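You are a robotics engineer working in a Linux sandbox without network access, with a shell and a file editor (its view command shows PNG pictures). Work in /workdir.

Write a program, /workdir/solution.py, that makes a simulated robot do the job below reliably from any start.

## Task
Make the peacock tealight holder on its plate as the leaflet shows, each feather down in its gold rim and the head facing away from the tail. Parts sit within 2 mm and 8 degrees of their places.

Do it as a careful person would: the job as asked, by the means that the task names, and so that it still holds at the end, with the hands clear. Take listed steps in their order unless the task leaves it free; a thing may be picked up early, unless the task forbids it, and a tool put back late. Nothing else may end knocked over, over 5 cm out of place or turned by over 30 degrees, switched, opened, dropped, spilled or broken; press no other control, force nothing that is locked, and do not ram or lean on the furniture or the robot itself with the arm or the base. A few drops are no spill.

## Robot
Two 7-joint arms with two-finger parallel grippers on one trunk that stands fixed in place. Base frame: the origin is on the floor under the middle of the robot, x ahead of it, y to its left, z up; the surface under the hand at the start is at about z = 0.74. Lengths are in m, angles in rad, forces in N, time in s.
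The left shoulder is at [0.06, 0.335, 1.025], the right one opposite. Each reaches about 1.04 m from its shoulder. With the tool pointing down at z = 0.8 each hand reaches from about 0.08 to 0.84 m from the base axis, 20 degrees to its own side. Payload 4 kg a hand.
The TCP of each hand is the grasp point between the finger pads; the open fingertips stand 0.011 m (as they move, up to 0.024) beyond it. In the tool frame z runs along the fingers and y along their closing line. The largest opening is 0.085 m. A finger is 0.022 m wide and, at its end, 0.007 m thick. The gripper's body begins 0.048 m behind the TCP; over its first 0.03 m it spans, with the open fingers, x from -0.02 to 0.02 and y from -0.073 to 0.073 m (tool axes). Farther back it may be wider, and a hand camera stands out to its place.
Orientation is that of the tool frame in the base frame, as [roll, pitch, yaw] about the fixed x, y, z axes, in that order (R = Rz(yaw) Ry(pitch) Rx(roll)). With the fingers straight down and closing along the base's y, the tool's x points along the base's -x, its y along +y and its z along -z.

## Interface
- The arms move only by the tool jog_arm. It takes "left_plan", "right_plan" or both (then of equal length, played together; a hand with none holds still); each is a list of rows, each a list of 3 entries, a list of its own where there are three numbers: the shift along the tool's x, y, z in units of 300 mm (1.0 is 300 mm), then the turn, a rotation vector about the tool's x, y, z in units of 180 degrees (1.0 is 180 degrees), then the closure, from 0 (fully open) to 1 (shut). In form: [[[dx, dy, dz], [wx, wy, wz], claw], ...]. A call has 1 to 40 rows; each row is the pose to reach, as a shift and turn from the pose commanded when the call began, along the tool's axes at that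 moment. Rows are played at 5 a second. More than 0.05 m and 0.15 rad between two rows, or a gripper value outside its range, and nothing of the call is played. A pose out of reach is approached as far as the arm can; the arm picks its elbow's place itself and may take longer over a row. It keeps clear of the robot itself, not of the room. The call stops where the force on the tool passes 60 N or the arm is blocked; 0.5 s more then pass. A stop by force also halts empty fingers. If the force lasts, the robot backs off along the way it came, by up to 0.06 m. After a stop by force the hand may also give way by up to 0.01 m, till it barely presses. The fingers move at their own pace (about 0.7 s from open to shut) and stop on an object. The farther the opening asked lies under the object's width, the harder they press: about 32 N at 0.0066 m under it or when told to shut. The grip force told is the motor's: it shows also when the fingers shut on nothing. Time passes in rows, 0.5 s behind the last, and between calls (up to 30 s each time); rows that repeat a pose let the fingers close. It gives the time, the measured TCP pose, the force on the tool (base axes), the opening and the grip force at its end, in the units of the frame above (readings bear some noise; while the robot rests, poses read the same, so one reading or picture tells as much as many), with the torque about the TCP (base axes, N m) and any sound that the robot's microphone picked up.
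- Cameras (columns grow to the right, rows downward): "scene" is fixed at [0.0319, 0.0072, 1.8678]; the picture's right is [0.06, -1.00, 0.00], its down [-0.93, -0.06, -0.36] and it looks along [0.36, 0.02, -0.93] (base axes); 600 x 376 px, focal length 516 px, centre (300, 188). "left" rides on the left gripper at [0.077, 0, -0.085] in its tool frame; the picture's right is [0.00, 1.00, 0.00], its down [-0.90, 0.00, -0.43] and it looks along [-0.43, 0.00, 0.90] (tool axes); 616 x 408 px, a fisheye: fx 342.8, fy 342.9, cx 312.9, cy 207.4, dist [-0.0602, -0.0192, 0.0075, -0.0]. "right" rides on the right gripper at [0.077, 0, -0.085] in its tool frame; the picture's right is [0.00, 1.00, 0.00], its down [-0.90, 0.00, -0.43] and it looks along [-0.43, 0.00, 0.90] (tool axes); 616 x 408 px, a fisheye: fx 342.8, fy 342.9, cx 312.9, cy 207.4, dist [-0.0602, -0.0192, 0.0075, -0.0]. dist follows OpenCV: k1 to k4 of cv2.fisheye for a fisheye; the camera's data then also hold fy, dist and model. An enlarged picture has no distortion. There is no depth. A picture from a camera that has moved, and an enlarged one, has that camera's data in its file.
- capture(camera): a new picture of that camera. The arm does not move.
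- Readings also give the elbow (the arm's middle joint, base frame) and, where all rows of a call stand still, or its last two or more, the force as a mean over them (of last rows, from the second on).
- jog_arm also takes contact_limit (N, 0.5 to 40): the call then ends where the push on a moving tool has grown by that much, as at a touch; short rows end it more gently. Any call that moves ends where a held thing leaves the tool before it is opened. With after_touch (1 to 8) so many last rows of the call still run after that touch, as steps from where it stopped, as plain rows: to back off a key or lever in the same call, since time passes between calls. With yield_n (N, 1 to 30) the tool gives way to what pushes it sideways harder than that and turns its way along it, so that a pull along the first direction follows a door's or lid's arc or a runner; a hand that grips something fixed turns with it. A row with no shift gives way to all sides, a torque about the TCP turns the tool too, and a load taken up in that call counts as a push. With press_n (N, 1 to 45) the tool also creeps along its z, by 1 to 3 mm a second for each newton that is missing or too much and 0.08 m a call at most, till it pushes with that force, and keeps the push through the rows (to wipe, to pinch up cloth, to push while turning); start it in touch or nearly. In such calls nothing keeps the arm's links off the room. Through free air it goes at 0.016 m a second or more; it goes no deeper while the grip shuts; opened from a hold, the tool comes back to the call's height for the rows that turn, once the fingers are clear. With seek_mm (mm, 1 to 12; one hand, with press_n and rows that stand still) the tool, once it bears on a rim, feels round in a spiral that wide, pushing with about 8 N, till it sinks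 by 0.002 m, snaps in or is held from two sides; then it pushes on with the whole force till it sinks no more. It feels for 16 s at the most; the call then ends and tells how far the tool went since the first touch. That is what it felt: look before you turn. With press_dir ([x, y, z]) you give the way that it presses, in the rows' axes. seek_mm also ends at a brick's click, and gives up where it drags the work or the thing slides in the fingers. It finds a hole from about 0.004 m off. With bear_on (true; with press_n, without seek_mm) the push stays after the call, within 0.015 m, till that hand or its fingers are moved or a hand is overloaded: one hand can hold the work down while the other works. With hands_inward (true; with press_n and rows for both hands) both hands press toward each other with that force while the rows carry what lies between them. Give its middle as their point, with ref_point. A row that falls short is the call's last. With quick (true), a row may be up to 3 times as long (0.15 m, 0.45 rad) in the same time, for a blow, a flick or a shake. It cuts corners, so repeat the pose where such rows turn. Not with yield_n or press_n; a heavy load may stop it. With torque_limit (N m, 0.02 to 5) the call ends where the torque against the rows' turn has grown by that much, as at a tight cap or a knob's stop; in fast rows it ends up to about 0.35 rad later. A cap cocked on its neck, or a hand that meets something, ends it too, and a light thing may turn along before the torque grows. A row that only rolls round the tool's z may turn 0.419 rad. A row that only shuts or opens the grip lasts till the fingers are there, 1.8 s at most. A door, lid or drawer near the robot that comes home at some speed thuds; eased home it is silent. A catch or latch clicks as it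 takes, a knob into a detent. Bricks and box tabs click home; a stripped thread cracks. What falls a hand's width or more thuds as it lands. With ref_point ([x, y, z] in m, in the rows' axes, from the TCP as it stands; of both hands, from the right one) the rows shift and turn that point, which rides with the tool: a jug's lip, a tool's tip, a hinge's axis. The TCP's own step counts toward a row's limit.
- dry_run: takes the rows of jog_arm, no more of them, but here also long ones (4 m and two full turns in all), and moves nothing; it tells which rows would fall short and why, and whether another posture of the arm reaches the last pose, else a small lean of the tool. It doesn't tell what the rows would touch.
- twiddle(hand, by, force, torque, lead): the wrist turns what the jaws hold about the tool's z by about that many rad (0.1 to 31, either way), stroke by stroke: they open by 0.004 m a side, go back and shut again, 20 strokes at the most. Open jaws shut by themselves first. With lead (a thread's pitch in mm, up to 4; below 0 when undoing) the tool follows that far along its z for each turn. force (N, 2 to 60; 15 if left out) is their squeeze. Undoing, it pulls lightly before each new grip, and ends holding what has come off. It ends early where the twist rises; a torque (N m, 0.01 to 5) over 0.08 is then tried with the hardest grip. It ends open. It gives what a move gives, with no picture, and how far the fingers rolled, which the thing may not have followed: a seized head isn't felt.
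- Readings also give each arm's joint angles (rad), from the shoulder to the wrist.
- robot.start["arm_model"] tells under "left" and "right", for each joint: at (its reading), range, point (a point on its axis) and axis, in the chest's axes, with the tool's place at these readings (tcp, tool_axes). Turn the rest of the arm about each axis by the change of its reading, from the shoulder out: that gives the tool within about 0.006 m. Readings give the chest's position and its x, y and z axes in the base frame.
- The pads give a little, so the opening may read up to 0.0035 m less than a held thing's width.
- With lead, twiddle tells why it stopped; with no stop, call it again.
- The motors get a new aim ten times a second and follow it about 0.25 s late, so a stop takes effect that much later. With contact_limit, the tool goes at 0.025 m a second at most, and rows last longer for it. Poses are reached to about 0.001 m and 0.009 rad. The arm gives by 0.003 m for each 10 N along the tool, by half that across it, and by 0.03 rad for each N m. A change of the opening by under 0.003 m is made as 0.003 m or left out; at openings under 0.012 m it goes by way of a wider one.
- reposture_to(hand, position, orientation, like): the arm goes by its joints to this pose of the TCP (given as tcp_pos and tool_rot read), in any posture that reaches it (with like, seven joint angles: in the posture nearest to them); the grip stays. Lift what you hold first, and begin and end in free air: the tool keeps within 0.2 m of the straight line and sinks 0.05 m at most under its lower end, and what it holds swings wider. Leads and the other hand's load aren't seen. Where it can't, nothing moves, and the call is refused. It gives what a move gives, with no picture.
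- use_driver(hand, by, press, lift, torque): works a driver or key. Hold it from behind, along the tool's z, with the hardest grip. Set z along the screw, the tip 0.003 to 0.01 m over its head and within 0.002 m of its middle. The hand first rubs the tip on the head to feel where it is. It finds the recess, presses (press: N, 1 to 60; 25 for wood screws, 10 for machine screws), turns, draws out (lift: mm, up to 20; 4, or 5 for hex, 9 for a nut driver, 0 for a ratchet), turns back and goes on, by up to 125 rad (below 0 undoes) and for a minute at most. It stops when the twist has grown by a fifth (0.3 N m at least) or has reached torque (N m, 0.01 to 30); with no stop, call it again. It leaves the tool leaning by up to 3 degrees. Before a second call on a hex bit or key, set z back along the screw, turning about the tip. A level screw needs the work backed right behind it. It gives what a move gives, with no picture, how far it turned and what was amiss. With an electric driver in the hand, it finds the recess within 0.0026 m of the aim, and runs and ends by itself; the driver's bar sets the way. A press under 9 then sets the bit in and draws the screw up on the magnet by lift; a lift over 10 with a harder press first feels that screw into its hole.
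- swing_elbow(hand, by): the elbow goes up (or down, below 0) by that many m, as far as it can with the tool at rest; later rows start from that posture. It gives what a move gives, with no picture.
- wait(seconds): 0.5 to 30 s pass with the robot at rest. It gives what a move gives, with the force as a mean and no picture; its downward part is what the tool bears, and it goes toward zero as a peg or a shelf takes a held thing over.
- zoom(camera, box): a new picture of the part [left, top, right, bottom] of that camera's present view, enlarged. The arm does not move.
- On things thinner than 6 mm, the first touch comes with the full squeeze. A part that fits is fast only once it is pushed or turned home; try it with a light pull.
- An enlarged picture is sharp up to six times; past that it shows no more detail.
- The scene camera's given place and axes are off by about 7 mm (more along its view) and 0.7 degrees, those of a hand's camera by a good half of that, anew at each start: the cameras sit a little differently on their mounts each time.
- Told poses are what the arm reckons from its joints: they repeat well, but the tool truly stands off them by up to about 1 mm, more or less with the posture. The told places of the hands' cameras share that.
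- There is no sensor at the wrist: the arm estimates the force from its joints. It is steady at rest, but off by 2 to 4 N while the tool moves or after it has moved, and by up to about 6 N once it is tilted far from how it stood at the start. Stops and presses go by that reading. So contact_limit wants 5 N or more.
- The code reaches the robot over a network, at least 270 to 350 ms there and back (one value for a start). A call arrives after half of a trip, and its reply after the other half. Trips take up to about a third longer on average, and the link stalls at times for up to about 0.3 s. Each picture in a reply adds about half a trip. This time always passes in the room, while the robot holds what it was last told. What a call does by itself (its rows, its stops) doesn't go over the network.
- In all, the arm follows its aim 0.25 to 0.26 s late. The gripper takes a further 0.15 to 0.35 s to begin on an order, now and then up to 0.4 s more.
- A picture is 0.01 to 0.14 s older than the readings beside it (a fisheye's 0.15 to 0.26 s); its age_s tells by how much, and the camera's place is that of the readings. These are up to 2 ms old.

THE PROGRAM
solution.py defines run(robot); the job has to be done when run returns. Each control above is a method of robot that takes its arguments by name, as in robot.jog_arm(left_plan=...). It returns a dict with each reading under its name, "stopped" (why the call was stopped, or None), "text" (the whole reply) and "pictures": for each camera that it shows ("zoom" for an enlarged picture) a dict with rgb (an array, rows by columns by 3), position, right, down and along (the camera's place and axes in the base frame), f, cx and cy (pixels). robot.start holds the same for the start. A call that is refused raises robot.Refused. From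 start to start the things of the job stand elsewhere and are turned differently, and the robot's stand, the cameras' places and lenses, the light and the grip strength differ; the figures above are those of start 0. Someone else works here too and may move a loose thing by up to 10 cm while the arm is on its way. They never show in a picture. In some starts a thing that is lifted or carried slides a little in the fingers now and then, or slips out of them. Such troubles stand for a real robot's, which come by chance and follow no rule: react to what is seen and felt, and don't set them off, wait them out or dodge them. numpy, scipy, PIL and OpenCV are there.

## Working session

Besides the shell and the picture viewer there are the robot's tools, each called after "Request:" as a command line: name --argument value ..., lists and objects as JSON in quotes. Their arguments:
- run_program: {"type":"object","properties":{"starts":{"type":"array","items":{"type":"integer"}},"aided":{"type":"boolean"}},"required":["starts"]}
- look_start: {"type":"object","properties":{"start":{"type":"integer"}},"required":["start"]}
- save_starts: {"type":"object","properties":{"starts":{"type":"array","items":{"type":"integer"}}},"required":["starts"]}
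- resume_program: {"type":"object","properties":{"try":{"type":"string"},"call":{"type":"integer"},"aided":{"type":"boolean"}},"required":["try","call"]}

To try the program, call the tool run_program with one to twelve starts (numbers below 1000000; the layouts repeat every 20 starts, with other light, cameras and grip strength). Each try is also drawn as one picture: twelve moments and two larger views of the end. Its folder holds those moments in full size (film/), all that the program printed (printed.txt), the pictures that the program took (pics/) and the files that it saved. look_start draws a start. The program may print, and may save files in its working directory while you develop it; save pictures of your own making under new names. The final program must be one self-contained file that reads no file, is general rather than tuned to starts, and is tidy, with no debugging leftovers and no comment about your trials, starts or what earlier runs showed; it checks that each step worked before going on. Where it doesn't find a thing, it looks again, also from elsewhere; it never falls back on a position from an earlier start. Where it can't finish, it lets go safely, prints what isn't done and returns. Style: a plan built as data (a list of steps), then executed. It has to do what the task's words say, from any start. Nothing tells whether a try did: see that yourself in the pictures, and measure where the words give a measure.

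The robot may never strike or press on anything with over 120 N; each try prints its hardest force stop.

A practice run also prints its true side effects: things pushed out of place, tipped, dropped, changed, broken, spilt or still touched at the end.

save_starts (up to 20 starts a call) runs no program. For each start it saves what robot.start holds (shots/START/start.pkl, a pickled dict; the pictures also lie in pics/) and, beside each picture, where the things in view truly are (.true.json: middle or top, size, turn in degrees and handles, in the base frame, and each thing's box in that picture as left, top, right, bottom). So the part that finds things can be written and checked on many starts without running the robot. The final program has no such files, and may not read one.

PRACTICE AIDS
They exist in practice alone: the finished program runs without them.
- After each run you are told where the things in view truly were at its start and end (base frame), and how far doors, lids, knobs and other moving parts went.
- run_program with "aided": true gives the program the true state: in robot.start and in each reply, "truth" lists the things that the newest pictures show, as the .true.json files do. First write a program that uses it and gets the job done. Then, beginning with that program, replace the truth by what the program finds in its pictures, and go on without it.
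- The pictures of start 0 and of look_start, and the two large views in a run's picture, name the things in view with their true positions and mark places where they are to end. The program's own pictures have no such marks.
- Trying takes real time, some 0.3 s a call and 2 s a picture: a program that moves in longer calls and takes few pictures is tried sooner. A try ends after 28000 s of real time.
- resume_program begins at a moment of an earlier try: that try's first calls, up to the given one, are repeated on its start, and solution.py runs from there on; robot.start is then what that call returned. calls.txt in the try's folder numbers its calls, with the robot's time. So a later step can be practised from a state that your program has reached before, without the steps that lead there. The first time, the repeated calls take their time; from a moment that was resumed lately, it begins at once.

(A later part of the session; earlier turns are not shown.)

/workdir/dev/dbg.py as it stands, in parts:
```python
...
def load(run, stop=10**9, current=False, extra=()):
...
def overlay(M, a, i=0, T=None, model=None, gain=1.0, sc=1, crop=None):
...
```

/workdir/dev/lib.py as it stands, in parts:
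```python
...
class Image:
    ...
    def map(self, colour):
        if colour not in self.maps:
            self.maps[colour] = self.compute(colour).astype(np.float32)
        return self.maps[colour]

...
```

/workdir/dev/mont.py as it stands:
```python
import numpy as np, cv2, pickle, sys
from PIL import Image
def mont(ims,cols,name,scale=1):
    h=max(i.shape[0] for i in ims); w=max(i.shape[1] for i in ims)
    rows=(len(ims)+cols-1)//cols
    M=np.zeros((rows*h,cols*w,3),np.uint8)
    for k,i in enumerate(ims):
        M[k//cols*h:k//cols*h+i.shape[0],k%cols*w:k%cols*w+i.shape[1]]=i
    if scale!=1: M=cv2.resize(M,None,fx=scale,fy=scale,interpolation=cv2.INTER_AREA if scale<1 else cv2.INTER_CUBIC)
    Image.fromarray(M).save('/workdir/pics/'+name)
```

Request:
run_program --starts '[1,5,0,11]' --aided true

```text
start 1: the program ran to its end; ended at 329 s after 147 calls; force stops 0; side effects: none; picture: runs/012_start1/film.png
truly, at the start (base frame, m): peacock plate middle [0.413, -0.175, 0.772], turned -90.0 degrees; purple silk bangle middle [0.242, -0.163, 0.754], turned 149.0 degrees; gold silk bangle middle [0.254, -0.282, 0.756], turned -10.0 degrees; purple silk bangle middle [0.451, -0.538, 0.752], turned 149.0 degrees; candle cup middle [0.339, -0.377, 0.761], turned -124.0 degrees; tealight middle [0.58, -0.436, 0.748], turned -164.0 degrees; peacock head middle [0.392, -0.45, 0.791], turned -142.0 degrees; large teal feather middle [0.532, 0.006, 0.757], turned 38.0 degrees; large blue feather middle [0.559, 0.069, 0.749], turned -110.0 degrees; large teal feather middle [0.488, 0.096, 0.757], turned -75.0 degrees; large blue feather middle [0.406, -0.006, 0.757], turned 142.0 degrees; large teal feather middle [0.423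, 0.221, 0.746], turned -50.0 degrees; large blue feather middle [0.278, 0.222, 0.746], turned 111.0 degrees; large teal feather middle [0.266, -0.01, 0.757], turned 82.0 degrees; small green feather middle [0.339, 0.011, 0.757], turned 131.0 degrees; small green feather middle [0.34, 0.076, 0.757], turned 11.0 degrees
truly, at the end (base frame, m): peacock plate middle [0.413, -0.175, 0.772], turned -90.0 degrees; purple silk bangle middle [0.242, -0.163, 0.754], turned 149.0 degrees; gold silk bangle middle [0.254, -0.282, 0.756], turned -10.0 degrees; purple silk bangle middle [0.451, -0.538, 0.752], turned 149.0 degrees; candle cup middle [0.339, -0.377, 0.761], turned -124.0 degrees; tealight middle [0.58, -0.436, 0.748], turned -164.0 degrees; peacock head middle [0.392, -0.45, 0.791], turned -142.0 degrees; large teal feather middle [0.532, 0.006, 0.757], turned 38.0 degrees; large blue feather middle [0.559, 0.069, 0.749], turned -110.0 degrees; large teal feather middle [0.488, 0.096, 0.757], turned -75.0 degrees; large blue feather middle [0.406, -0.006, 0.757], turned 142.0 degrees; large teal feather middle [0.423, 0.221, 0.746], turned -50.0 degrees; large blue feather middle [0.278, 0.222, 0.746], turned 111.0 degrees; large teal feather middle [0.266, -0.01, 0.757], turned 82.0 degrees; small green feather middle [0.339, 0.011, 0.757], turned 131.0 degrees; small green feather middle [0.34, 0.076, 0.757], turned 11.0 degrees
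small green feather in inner rim 1: the small green feather has moved in the fingers
small green feather in inner rim 1: the small green feather has moved in the fingers
small green feather in inner rim 1: the small green feather has moved in the fingers
small green feather in inner rim 1: the small green feather has moved in the fingers
Not done: small green feather in inner rim 1; large teal feather in outer rim 1; purple bangle at the post's foot; gold bangle halfway up the post; purple bangle at the post's top; candle cup in the post; tealight in the cup; peacock head in its socket
calls 147 sim 328 cpu 19 real 190

start 5: the program ran to its end; ended at 357 s after 143 calls; force stops 0; side effects: none; picture: runs/012_start5/film.png
truly, at the start (base frame, m): peacock plate middle [0.513, -0.125, 0.772], turned -90.0 degrees; purple silk bangle middle [0.341, -0.324, 0.754], turned 34.0 degrees; gold silk bangle middle [0.386, -0.439, 0.756], turned 94.0 degrees; purple silk bangle middle [0.486, -0.455, 0.756], turned 93.0 degrees; candle cup middle [0.534, -0.31, 0.761], turned -84.0 degrees; tealight middle [0.602, -0.34, 0.759], turned -109.0 degrees; peacock head middle [0.515, -0.391, 0.791], turned -27.0 degrees; large teal feather middle [0.583, 0.055, 0.757], turned 123.0 degrees; large blue feather middle [0.734, 0.101, 0.746], turned 24.0 degrees; large teal feather middle [0.443, 0.272, 0.746], turned 13.0 degrees; large blue feather middle [0.628, 0.201, 0.757], turned 119.0 degrees; large teal feather middle [0.421, 0.197, 0.757], turned 148.0 degrees; large blue feather middle [0.587, 0.27, 0.746], turned -80.0 degrees; large teal feather middle [0.367, -0.011, 0.757], turned -175.0 degrees; small green feather middle [0.529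, 0.078, 0.757], turned -41.0 degrees; small green feather middle [0.37, -0.09, 0.757], turned -132.0 degrees
truly, at the end (base frame, m): peacock plate middle [0.513, -0.125, 0.772], turned -90.0 degrees; purple silk bangle middle [0.341, -0.324, 0.754], turned 34.0 degrees; gold silk bangle middle [0.386, -0.439, 0.756], turned 94.0 degrees; purple silk bangle middle [0.486, -0.455, 0.756], turned 93.0 degrees; candle cup middle [0.534, -0.31, 0.761], turned -84.0 degrees; tealight middle [0.602, -0.34, 0.759], turned -109.0 degrees; peacock head middle [0.515, -0.391, 0.791], turned -27.0 degrees; large teal feather middle [0.583, 0.055, 0.757], turned 123.0 degrees; large blue feather middle [0.734, 0.101, 0.746], turned 24.0 degrees; large teal feather middle [0.443, 0.272, 0.746], turned 13.0 degrees; large blue feather middle [0.628, 0.201, 0.757], turned 119.0 degrees; large teal feather middle [0.421, 0.197, 0.757], turned 148.0 degrees; large blue feather middle [0.587, 0.27, 0.746], turned -80.0 degrees; large teal feather middle [0.367, -0.011, 0.757], turned -175.0 degrees; small green feather middle [0.529, 0.078, 0.757], turned -41.0 degrees; small green feather middle [0.37, -0.09, 0.757], turned -132.0 degrees
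small green feather in inner rim 1: the small green feather has moved in the fingers
small green feather in inner rim 1: the small green feather has moved in the fingers
small green feather in inner rim 1: it does not sit right
Not done: small green feather in inner rim 1; large teal feather in outer rim 1; purple bangle at the post's foot; gold bangle halfway up the post; purple bangle at the post's top; candle cup in the post; tealight in the cup; peacock head in its socket
calls 143 sim 356 cpu 19 real 201

start 0: the program ran to its end; ended at 411 s after 185 calls; force stops 0; side effects: none; picture: runs/012_start0/film.png
truly, at the start (base frame, m): peacock plate middle [0.412, 0.025, 0.772], turned -90.0 degrees; purple silk bangle middle [0.254, -0.163, 0.756], turned 89.0 degrees; gold silk bangle middle [0.373, -0.188, 0.756], turned -2.0 degrees; purple silk bangle middle [0.497, -0.361, 0.745], turned -144.0 degrees; candle cup middle [0.235, -0.047, 0.757], turned -100.0 degrees; tealight middle [0.533, -0.16, 0.759], turned -172.0 degrees; peacock head middle [0.405, -0.365, 0.78], turned 1.0 degrees; large teal feather middle [0.459, 0.187, 0.757], turned -48.0 degrees; large blue feather middle [0.538, 0.264, 0.757], turned 10.0 degrees; large teal feather middle [0.28, 0.414, 0.746], turned -98.0 degrees; large blue feather middle [0.232, 0.014, 0.749], turned 94.0 degrees; large teal feather middle [0.336, 0.409, 0.746], turned 32.0 degrees; large blue feather middle [0.305, 0.329, 0.757], turned 123.0 degrees; large teal feather middle [0.347, 0.224, 0.757], turned 65.0 degrees; small green feather middle [0.255, 0.125, 0.757], turned -32.0 degrees; small green feather middle [0.223, 0.344, 0.746], turned -113.0 degrees
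truly, at the end (base frame, m): peacock plate middle [0.412, 0.025, 0.772], turned -90.0 degrees; purple silk bangle middle [0.254, -0.163, 0.756], turned 89.0 degrees; gold silk bangle middle [0.373, -0.188, 0.756], turned -2.0 degrees; purple silk bangle middle [0.497, -0.361, 0.745], turned -144.0 degrees; candle cup middle [0.235, -0.047, 0.757], turned -100.0 degrees; tealight middle [0.533, -0.16, 0.759], turned -172.0 degrees; peacock head middle [0.405, -0.365, 0.78], turned 1.0 degrees; large teal feather middle [0.394, -0.071, 0.771], turned -91.0 degrees; large blue feather middle [0.538, 0.264, 0.757], turned 10.0 degrees; large teal feather middle [0.28, 0.414, 0.746], turned -98.0 degrees; large blue feather middle [0.232, 0.014, 0.749], turned 94.0 degrees; large teal feather middle [0.336, 0.409, 0.746], turned 32.0 degrees; large blue feather middle [0.305, 0.329, 0.757], turned 123.0 degrees; large teal feather middle [0.347, 0.224, 0.757], turned 65.0 degrees; small green feather middle [0.286, 0.049, 0.757], turned -24.0 degrees; small green feather middle [0.223, 0.344, 0.746], turned -113.0 degrees
small green feather in inner rim 1: the small green feather is no longer where it was
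large teal feather in outer rim 1: the large teal feather has moved in the fingers
large teal feather in outer rim 1: the large teal feather has moved in the fingers
large teal feather in outer rim 1: the large teal feather has moved in the fingers
large teal feather in outer rim 1: it does not sit right
Not done: large teal feather in outer rim 1; purple bangle at the post's foot; gold bangle halfway up the post; purple bangle at the post's top; candle cup in the post; tealight in the cup; peacock head in its socket
calls 185 sim 411 cpu 24 real 230

start 11: the program ran to its end; ended at 456 s after 192 calls; force stops 0; side effects: none; picture: runs/012_start11/film.png
truly, at the start (base frame, m): peacock plate middle [0.463, -0.075, 0.772], turned -90.0 degrees; purple silk bangle middle [0.296, -0.069, 0.756], turned -109.0 degrees; gold silk bangle middle [0.364, -0.428, 0.754], turned -79.0 degrees; purple silk bangle middle [0.459, -0.347, 0.756], turned 83.0 degrees; candle cup middle [0.329, -0.347, 0.761], turned -161.0 degrees; tealight middle [0.599, -0.338, 0.756], turned 34.0 degrees; peacock head middle [0.581, -0.469, 0.75], turned -147.0 degrees; large teal feather middle [0.556, 0.178, 0.757], turned 69.0 degrees; large blue feather middle [0.641, 0.191, 0.746], turned -124.0 degrees; large teal feather middle [0.494, 0.25, 0.757], turned 117.0 degrees; large blue feather middle [0.452, 0.105, 0.757], turned 85.0 degrees; large teal feather middle [0.37, 0.196, 0.757], turned 117.0 degrees; large blue feather middle [0.442, 0.314, 0.746], turned 141.0 degrees; large teal feather middle [0.286, 0.064, 0.752], turned -154.0 degrees; small green feather middle [0.452, 0.174, 0.757], turned 143.0 degrees; small green feather middle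 [0.272, 0.223, 0.746], turned -101.0 degrees
truly, at the end (base frame, m): peacock plate middle [0.462, -0.075, 0.772], turned -90.0 degrees; purple silk bangle middle [0.297, -0.069, 0.756], turned -106.0 degrees; gold silk bangle middle [0.364, -0.428, 0.754], turned -79.0 degrees; purple silk bangle middle [0.461, -0.348, 0.756], turned 81.0 degrees; candle cup middle [0.329, -0.347, 0.761], turned -161.0 degrees; tealight middle [0.599, -0.338, 0.756], turned 34.0 degrees; peacock head middle [0.581, -0.469, 0.75], turned -147.0 degrees; large teal feather middle [0.445, -0.172, 0.769], turned -90.0 degrees; large blue feather middle [0.641, 0.191, 0.746], turned -124.0 degrees; large teal feather middle [0.494, 0.25, 0.757], turned 117.0 degrees; large blue feather middle [0.452, 0.105, 0.757], turned 85.0 degrees; large teal feather middle [0.37, 0.196, 0.757], turned 117.0 degrees; large blue feather middle [0.442, 0.314, 0.746], turned 141.0 degrees; large teal feather middle [0.286, 0.065, 0.752], turned -154.0 degrees; small green feather middle [0.452, 0.174, 0.757], turned 143.0 degrees; small green feather middle [0.272, 0.223, 0.746], turned -101.0 degrees
large teal feather in outer rim 1: it does not sit right
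purple bangle at the post's foot: the fingers did not close on the purple bangle
purple bangle at the post's foot: the fingers did not close on the purple bangle
purple bangle at the post's foot: the fingers did not close on the purple bangle
purple bangle at the post's foot: the fingers did not close on the purple bangle
Not done: purple bangle at the post's foot; gold bangle halfway up the post; purple bangle at the post's top; candle cup in the post; tealight in the cup; peacock head in its socket
calls 192 sim 456 cpu 29 real 254
```

```bash
cd /workdir; grep -v "^      " runs/012_start1/trace.txt | cut -c1-200 | head -150
```

```text
[  21     66] survey plate [ 392. -176.  763.    0.    0.    0.] mat [ 392.9 -177.2  751.    -0.     0.    -0.3] leaflet [ 613.2 -148.6  740.    -0.    -0.    -6.2] grey [array([173., 164., 141.]), ar
[  28     97] calibrate [ 393.8 -174.9  763.5    0.     0.    -0.1] misfit 1.7 mount [ 0.4 -2.6  6.6  4.2  1.7 -2.7] 
[  37    151] calibrate [ 395.2 -175.1  762.5    0.     0.    -0.1] misfit 1.2 mount [ 0.7  0.6  0.9  1.9  4.9 -4.2] 
[  44    167] examine right peacock head [ 389.3 -450.2  758. ] s0.80 n4 -> peacock head [ 392.6 -452.   751.     0.    -0.   128.1] s0.81 n1 
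[  49    176] examine right small green feather [271.6 -66.1 758. ] s0.80 n6 -> small green feather [272.  -67.4 751.    0.    0.  159.8] s0.99 n1 
[  49    176] choose_grasp right w16 gap3.5 lean0 cost-1.8 [  0.    0.   28.7 180.    0.    0. ] tool [ 272.   -67.4  779.7 -180.     0.   159.8] 
[  56    192] pick pre s0.97/97 d[-0.2  0.4  0.  -0.  -0.   0.3] opening 14.8 load [  0.4   0.   28.1 180.    0.    0. ] 
[  59    196] measure_load firm s0.64/27 d[-0.5 -0.  -0.   0.   0.  -0.5] slid s0.70/31 d[-2.3  0.  -2.  -0.   4.5 -0.7] 
[  59    196] track_plate True s0.99/215 d[-1.   0.4  0.  -0.  -0.   0. ] 
[  61    199] measure_load firm s0.00/0 d[ 0.  0.  0. -0.  0. -0.] slid s0.36/16 d[ -2.9  -0.   -4.7  -1.2 -17.3   8.6] 
[  62    200] line_up TROUBLE the small green feather has moved in the fingers
[  62    200] insert TROUBLE the small green feather has moved in the fingers
[  62    200] attempt TROUBLE the small green feather has moved in the fingers
[  68    211] lay_down small green feather [ 429.1 -366.9  751.3   -0.1   -0.   104. ] s0.80 n2 
[  74    217] examine right small green feather [ 429.1 -366.9  751.3   -0.1   -0.   104. ] s0.80 n2 -> small green feather [ 428.2 -366.1  751.     0.     0.   103.2] s1.00 n1 
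[  74    217] choose_grasp right w16 gap3.5 lean0 cost-1.8 [  0.    0.   28.7 180.    0.    0. ] tool [ 428.2 -366.1  779.7 -180.     0.   103.2] 
[  82    231] pick pre s1.00/100 d[-0.2  0.1  0.   0.   0.  -0.1] opening 15.2 load [ -0.3   0.   28.5 180.    0.    0. ] 
[  84    234] measure_load firm s0.70/30 d[-0.4  0.1 -0.  -0.   0.   2.9] slid s0.69/31 d[-2.2  0.1 -1.7  0.1  6.   2.8] 
[  84    234] track_plate True s1.00/212 d[-0.2  0.1  0.  -0.  -0.  -0. ] 
[  86    236] measure_load firm s0.55/24 d[ 0.2 -0.  -0.   0.  -0.   0. ] slid s0.62/28 d[-1.4  0.1 -1.4  0.2  4.7  0.2] 
[  86    236] track_plate True s1.00/164 d[ 0.2 -0.2  0.  -0.  -0.   0. ] 
[  88    238] measure_load firm s0.45/20 d[-0.  -0.  -0.  -0.   0.  -0.3] slid s0.50/22 d[-1.4  0.1 -1.3  0.2  4.3  0.1] 
[  88    238] track_plate True s0.99/163 d[-0.2 -0.   0.  -0.  -0.   0. ] 
[  90    240] measure_load firm s0.43/19 d[-0.  -0.  -0.   0.   0.   0.1] slid s0.60/29 d[-1.   0.1 -1.   0.1  1.8  0.3] 
[  91    241] line_up TROUBLE the small green feather has moved in the fingers
[  91    241] insert TROUBLE the small green feather has moved in the fingers
[  91    241] attempt TROUBLE the small green feather has moved in the fingers
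[  97    252] lay_down small green feather [ 418.5 -367.4  751.3    0.1   -0.   103.8] s0.80 n2 
[ 103    258] examine right small green feather [ 418.5 -367.4  751.3    0.1   -0.   103.8] s0.80 n2 -> small green feather [ 417.8 -366.7  751.     0.     0.   103.5] s1.00 n1 
[ 103    258] choose_grasp right w16 gap3.5 lean0 cost-1.8 [  0.    0.   28.7 180.    0.    0. ] tool [ 417.8 -366.7  779.7 -180.     0.   103.5] 
[ 110    271] pick pre s1.00/100 d[-0.2 -0.1  0.   0.   0.  -0.1] opening 14.8 load [  0.2   0.   28.7 180.    0.    0. ] 
[ 112    273] measure_load firm s0.66/27 d[-0.6  0.1 -0.  -0.   0.   1.4] slid s0.68/30 d[-2.6  0.1 -2.1  0.1  6.4  1.4] 
[ 112    273] track_plate True s1.00/209 d[ 0.   0.   0.  -0.  -0.  -0.1] 
[ 114    276] measure_load firm s0.43/18 d[ 0.2 -0.  -0.   0.  -0.  -0.3] slid s0.60/25 d[-2.1  0.1 -2.3  0.1  6.4 -0.2] 
[ 115    277] line_up TROUBLE the small green feather has moved in the fingers
[ 115    277] insert TROUBLE the small green feather has moved in the fingers
[ 115    277] attempt TROUBLE the small green feather has moved in the fingers
[ 121    288] lay_down small green feather [ 419.1 -366.7  751.2    0.    -0.1  103.9] s0.80 n2 
[ 127    294] examine right small green feather [ 419.1 -366.7  751.2    0.    -0.1  103.9] s0.80 n2 -> small green feather [ 418.2 -365.8  751.    -0.    -0.   103.3] s1.00 n1 
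[ 127    294] choose_grasp right w16 gap3.5 lean0 cost-1.8 [  0.    0.   28.7 180.    0.    0. ] tool [ 418.2 -365.8  779.7  180.    -0.   103.3] 
[ 134    307] pick pre s1.00/100 d[-0.3  0.   0.   0.  -0.  -0.1] opening 14.8 load [  0.1   0.   29.  180.    0.    0. ] 
[ 136    309] measure_load firm s0.61/27 d[-0.5  0.  -0.  -0.   0.   2.4] slid s0.71/32 d[-2.4  0.1 -1.8  0.1  6.   2. ] 
[ 136    309] track_plate True s1.00/207 d[ 0.1  0.1  0.  -0.  -0.   0. ] 
[ 138    312] measure_load firm s0.44/19 d[ 0.2 -0.  -0.   0.   0.  -0.1] slid s0.53/24 d[-1.8  0.1 -1.8  0.2  6.1 -0.2] 
[ 139    313] line_up TROUBLE the small green feather has moved in the fingers
[ 139    313] insert TROUBLE the small green feather has moved in the fingers
[ 139    313] attempt TROUBLE the small green feather has moved in the fingers
[ 145    324] lay_down small green feather [ 418.7 -367.1  750.8   -0.2   -0.1  104.1] s0.80 n2 
```

```bash
cd /workdir && cat > dev/v2.py <<'E'
from dbg import *
ims=[]
M,R,A,B=load('012_start1',92)
g=lambda c,w:[a for a in A if a['call']==c and a['who']==w]
def cr(a,i=0,r=0.02,gain=2.2):
    c=int(r/a['views'][i].cell); return overlay(M,a,i,gain=gain,crop=c,sc=195/c)
for c in (59,61,90): ims.append(cr(g(c,'measure_load')[0]))
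v=g(90,'measure_load')[0]['views'][0]
a=dict(g(90,'measure_load')[0]); raw=v.raw; v.raw=np.dstack([v.map('green')*255]*3).astype(np.uint8); ims.append(cr(a,gain=1))
for run in ('012_start0','012_start11','012_start5'):
    M,R,A,B=load(run)
    ml=[a for a in A if a['who']=='measure_load'][::2]
    ims+=[cr(ml[-1],r=0.025),cr(ml[len(ml)//2],r=0.025)]
    s=[a for a in A if a['who']=='fit_part' and a['kw'].get('give') is M.SLIDING and isinstance(a['model'],M.Sunk) and len(a['views'])==2][-1]
    ims+=[cr(s,0,0.027,1.4),cr(s,1,0.027,1.4)]
mont(ims,4,'m.png')
E
cd dev && python v2.py >/dev/null; cd ..; grep -h "inspect\|insert\|bangle" runs/012_start{0,5,11}/trace.txt | grep -v "^    " | cut -c1-200
```

```text
[  77    238] insert True off [ 1.2  0.3 -0.  -0.3 -0.2 -0. ] force [-0.2  0.5 -0.1] 
[  84    248] inspect small green feather in inner rim 1: True [ 0.4 -0.4 -0.   0.   0.   1.3] 0.72 1.00 1.00 0.90 0.91 0.86 
[ 106    288] insert TROUBLE the large teal feather has moved in the fingers
[ 127    319] insert TROUBLE the large teal feather has moved in the fingers
[ 150    353] insert TROUBLE the large teal feather has moved in the fingers
[ 176    394] insert True off [ 1.   0.6 -1.   0.2 -0.1 -0.3] force [-0.1  2.   0.1] 
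[ 183    404] inspect large teal feather in outer rim 1: False  0.93 1.00 0.70 0.74 0.74 0.63 
[  60    197] insert False off [  33.5  171.5   19.4 -103.7   26.2   -8. ] force [-1.   0.5 -2.7] 
[  84    255] insert TROUBLE the small green feather has moved in the fingers
[ 108    290] insert TROUBLE the small green feather has moved in the fingers
[ 134    339] insert True off [ 0.3 -0.7 -0.3  0.2 -0.2 -0.4] force [-0.3  1.1 -0.1] 
[ 141    348] inspect small green feather in inner rim 1: False  0.96 0.74 0.61 0.97 0.97 0.79 
[  63    207] insert True off [ 0.2  0.8 -0.2  0.1  0.4 -0. ] force [-1.1  2.6  3. ] 
[  70    216] inspect small green feather in inner rim 1: True [-0.3  0.2  0.   0.   0.  -1.2] 0.89 1.00 0.99 0.93 0.93 0.94 
[  96    275] insert True off [ 0.1 -0.9 -0.1 -0.1  0.1  0.4] force [-0.4  1.2  1.5] 
[ 103    284] inspect large teal feather in outer rim 1: False  0.55 0.90 0.65 0.95 0.95 0.89 
[ 120    308] insert True off [ 0.1 -0.4 -0.2  0.2  0.2  0.1] force [-1.5  0.6  3.7] 
[ 127    318] inspect large teal feather in outer rim 1: True [ 0.8  0.1 -0.8  1.6 -2.4 -0.4] 0.75 0.98 0.80 0.90 0.90 0.70 
[ 134    340] examine right purple bangle [ 458.1 -346.2  758.4] s0.80 n7 -> purple bangle [ 459.5 -346.7  751.4   -0.    -0.    -2.5] s0.73 n1 
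[ 142    357] pick TROUBLE the fingers did not close on the purple bangle
[ 142    357] attempt TROUBLE the fingers did not close on the purple bangle
[ 148    364] examine right purple bangle [298.6 -68.2 758.4] s0.80 n7 -> purple bangle [298.6 -69.  751.6   0.6 -21.2  -2.1] s0.76 n1 
[ 159    394] pick TROUBLE the fingers did not close on the purple bangle
[ 159    394] attempt TROUBLE the fingers did not close on the purple bangle
[ 166    403] examine left purple bangle [298.6 -69.  751.6   0.6 -21.2  -2.1] s0.76 n1 -> purple bangle [297.2 -69.6 751.4   0.7 -21.1  -1.4] s0.83 n1 
[ 175    422] pick TROUBLE the fingers did not close on the purple bangle
[ 175    422] attempt TROUBLE the fingers did not close on the purple bangle
[ 183    435] examine right purple bangle [ 459.5 -346.7  751.4   -0.    -0.    -2.5] s0.73 n1 -> purple bangle [ 460.5 -347.3  751.4   -0.    -0.    -1.9] s0.74 n1 
[ 191    451] pick TROUBLE the fingers did not close on the purple bangle
[ 191    451] attempt TROUBLE the fingers did not close on the purple bangle
```

View /workdir/pics/m.png

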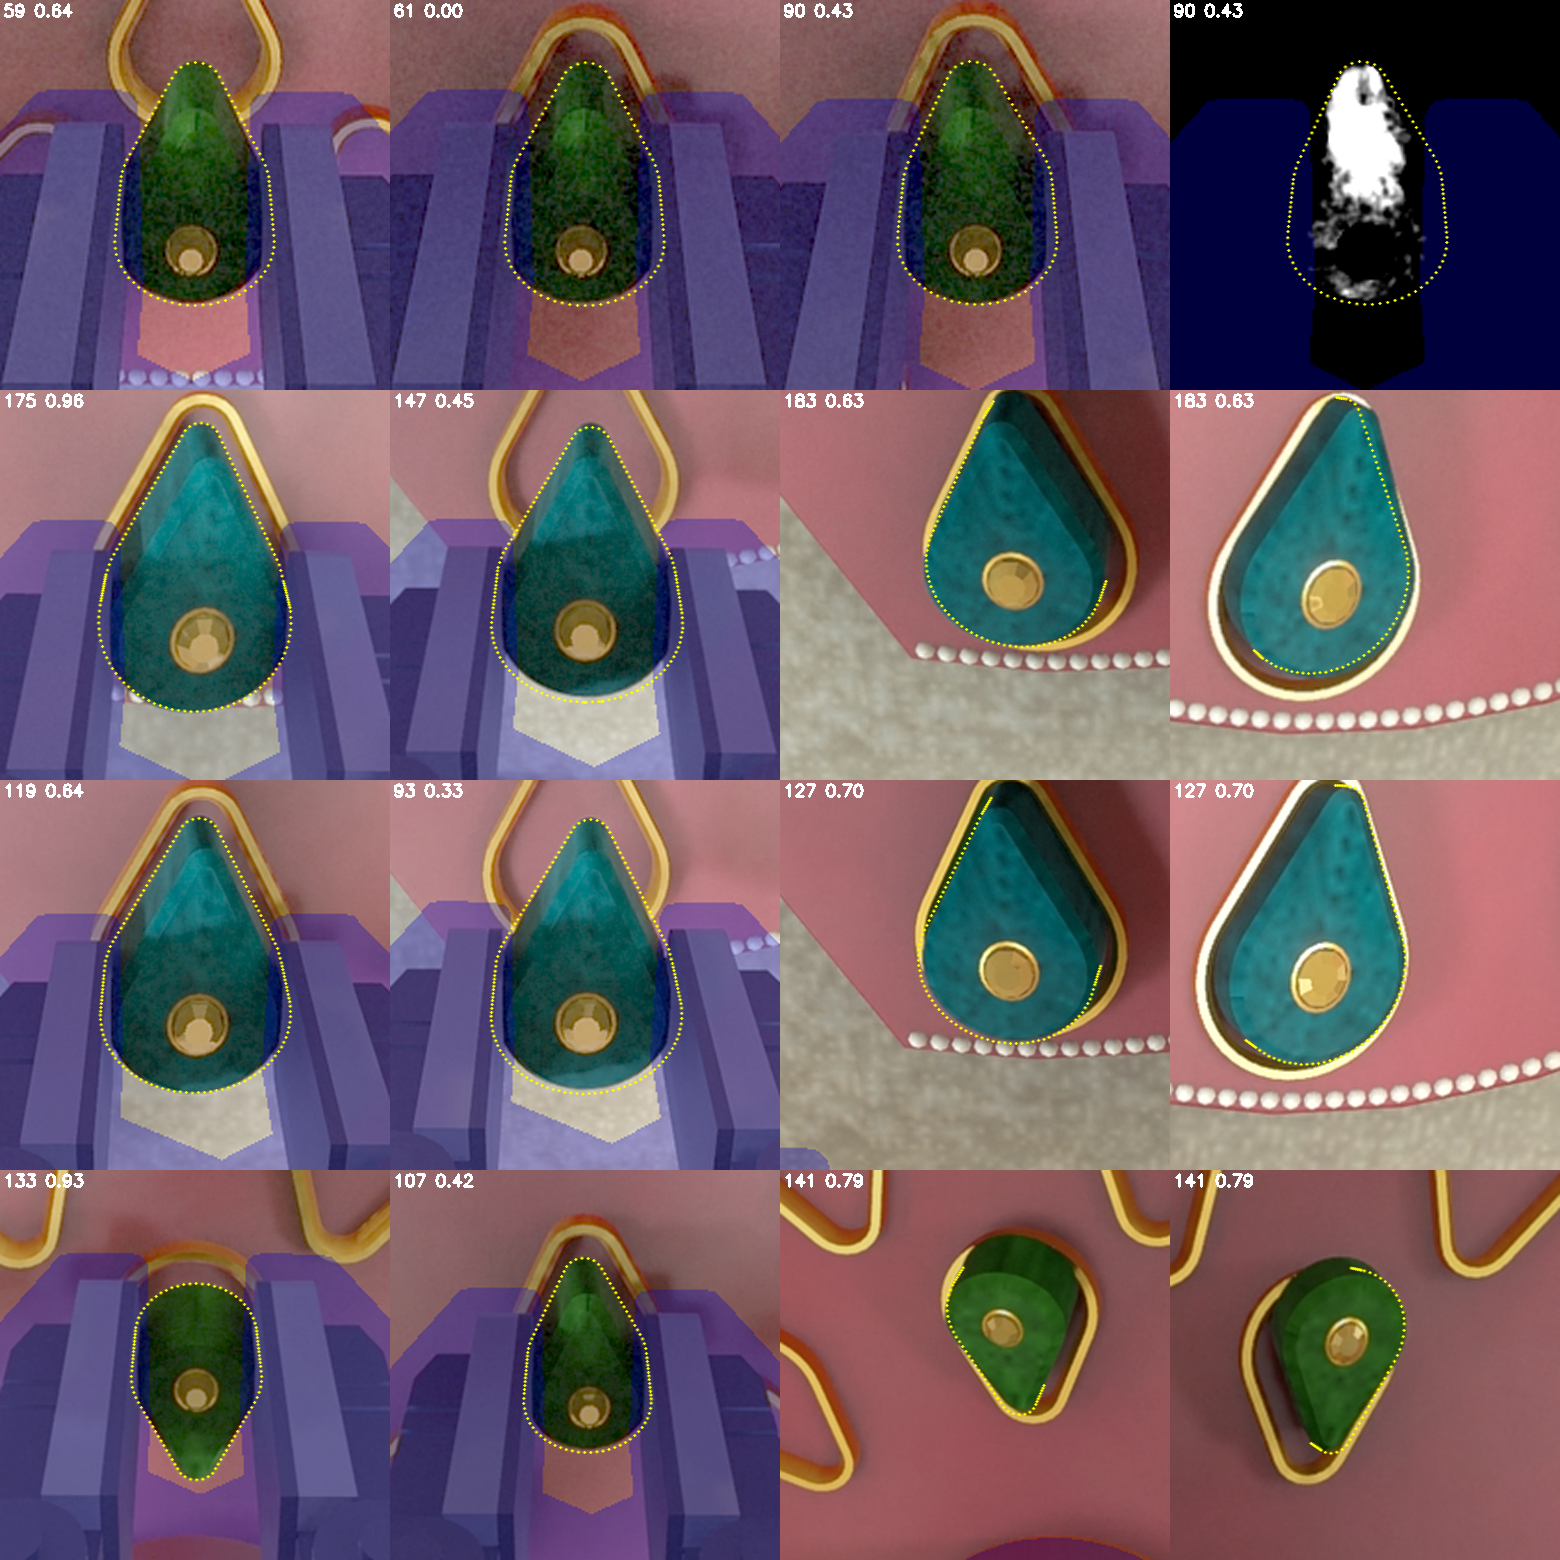

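```bash
cd /workdir && ls && ls src dev runs | head -80 && wc -c src/* && cat build.sh
```

```text
build.sh
dev
ov.py
pics
runs
shots
solution.py
src
start0
dev:
ba.py
base0.py
cal.pkl
cal0.pkl
chk.py
chk2.py
collect.py
dbg.py
ed.py
fing.py
geo.py
geo2.py
geo3.py
groups.pkl
head.pkl
lib.py
mont.py
off.py
parts.pkl
pg.py
pg2.py
pg3.py
replay.py
sheet.py
short.py
stats.py
t1.py
t10.py
t11.py
t12.py
t2.py
t3.py
t4.py
t5.py
t6.py
t7.py
t8.py
t9.py
trace.py
v1.py
v2.py

runs:
002_start1
003_start0
004_start0
005_start0
006_start0
007_start21
007_start36
007_start42
007_start63
008_start0
009_start100
009_start111
009_start116
010_start1
011_start1
011_start5
012_start0
012_start1
012_start11
012_start5

src:
00_top.py
10_geometry.py
20_shapes.py
30_view.py
35_fit.py
40_arm.py
50_world.py
55_route.py
60_grasp.py
65_examine.py
70_plan.py
80_builder.py
90_run.py
  854 src/00_top.py
 2155 src/10_geometry.py
13315 src/20_shapes.py
 8002 src/30_view.py
 8661 src/35_fit.py
 7088 src/40_arm.py
12579 src/50_world.py
 4849 src/55_route.py
 7371 src/60_grasp.py
 3818 src/65_examine.py
 1644 src/70_plan.py
19691 src/80_builder.py
 1290 src/90_run.py
91317 total
#!/bin/bash
# build.sh [extra files]: lib.py is the clean program, solution.py the program plus extras
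cd /workdir; cat src/*.py > dev/lib.py; cat dev/lib.py "$@" > solution.py
```

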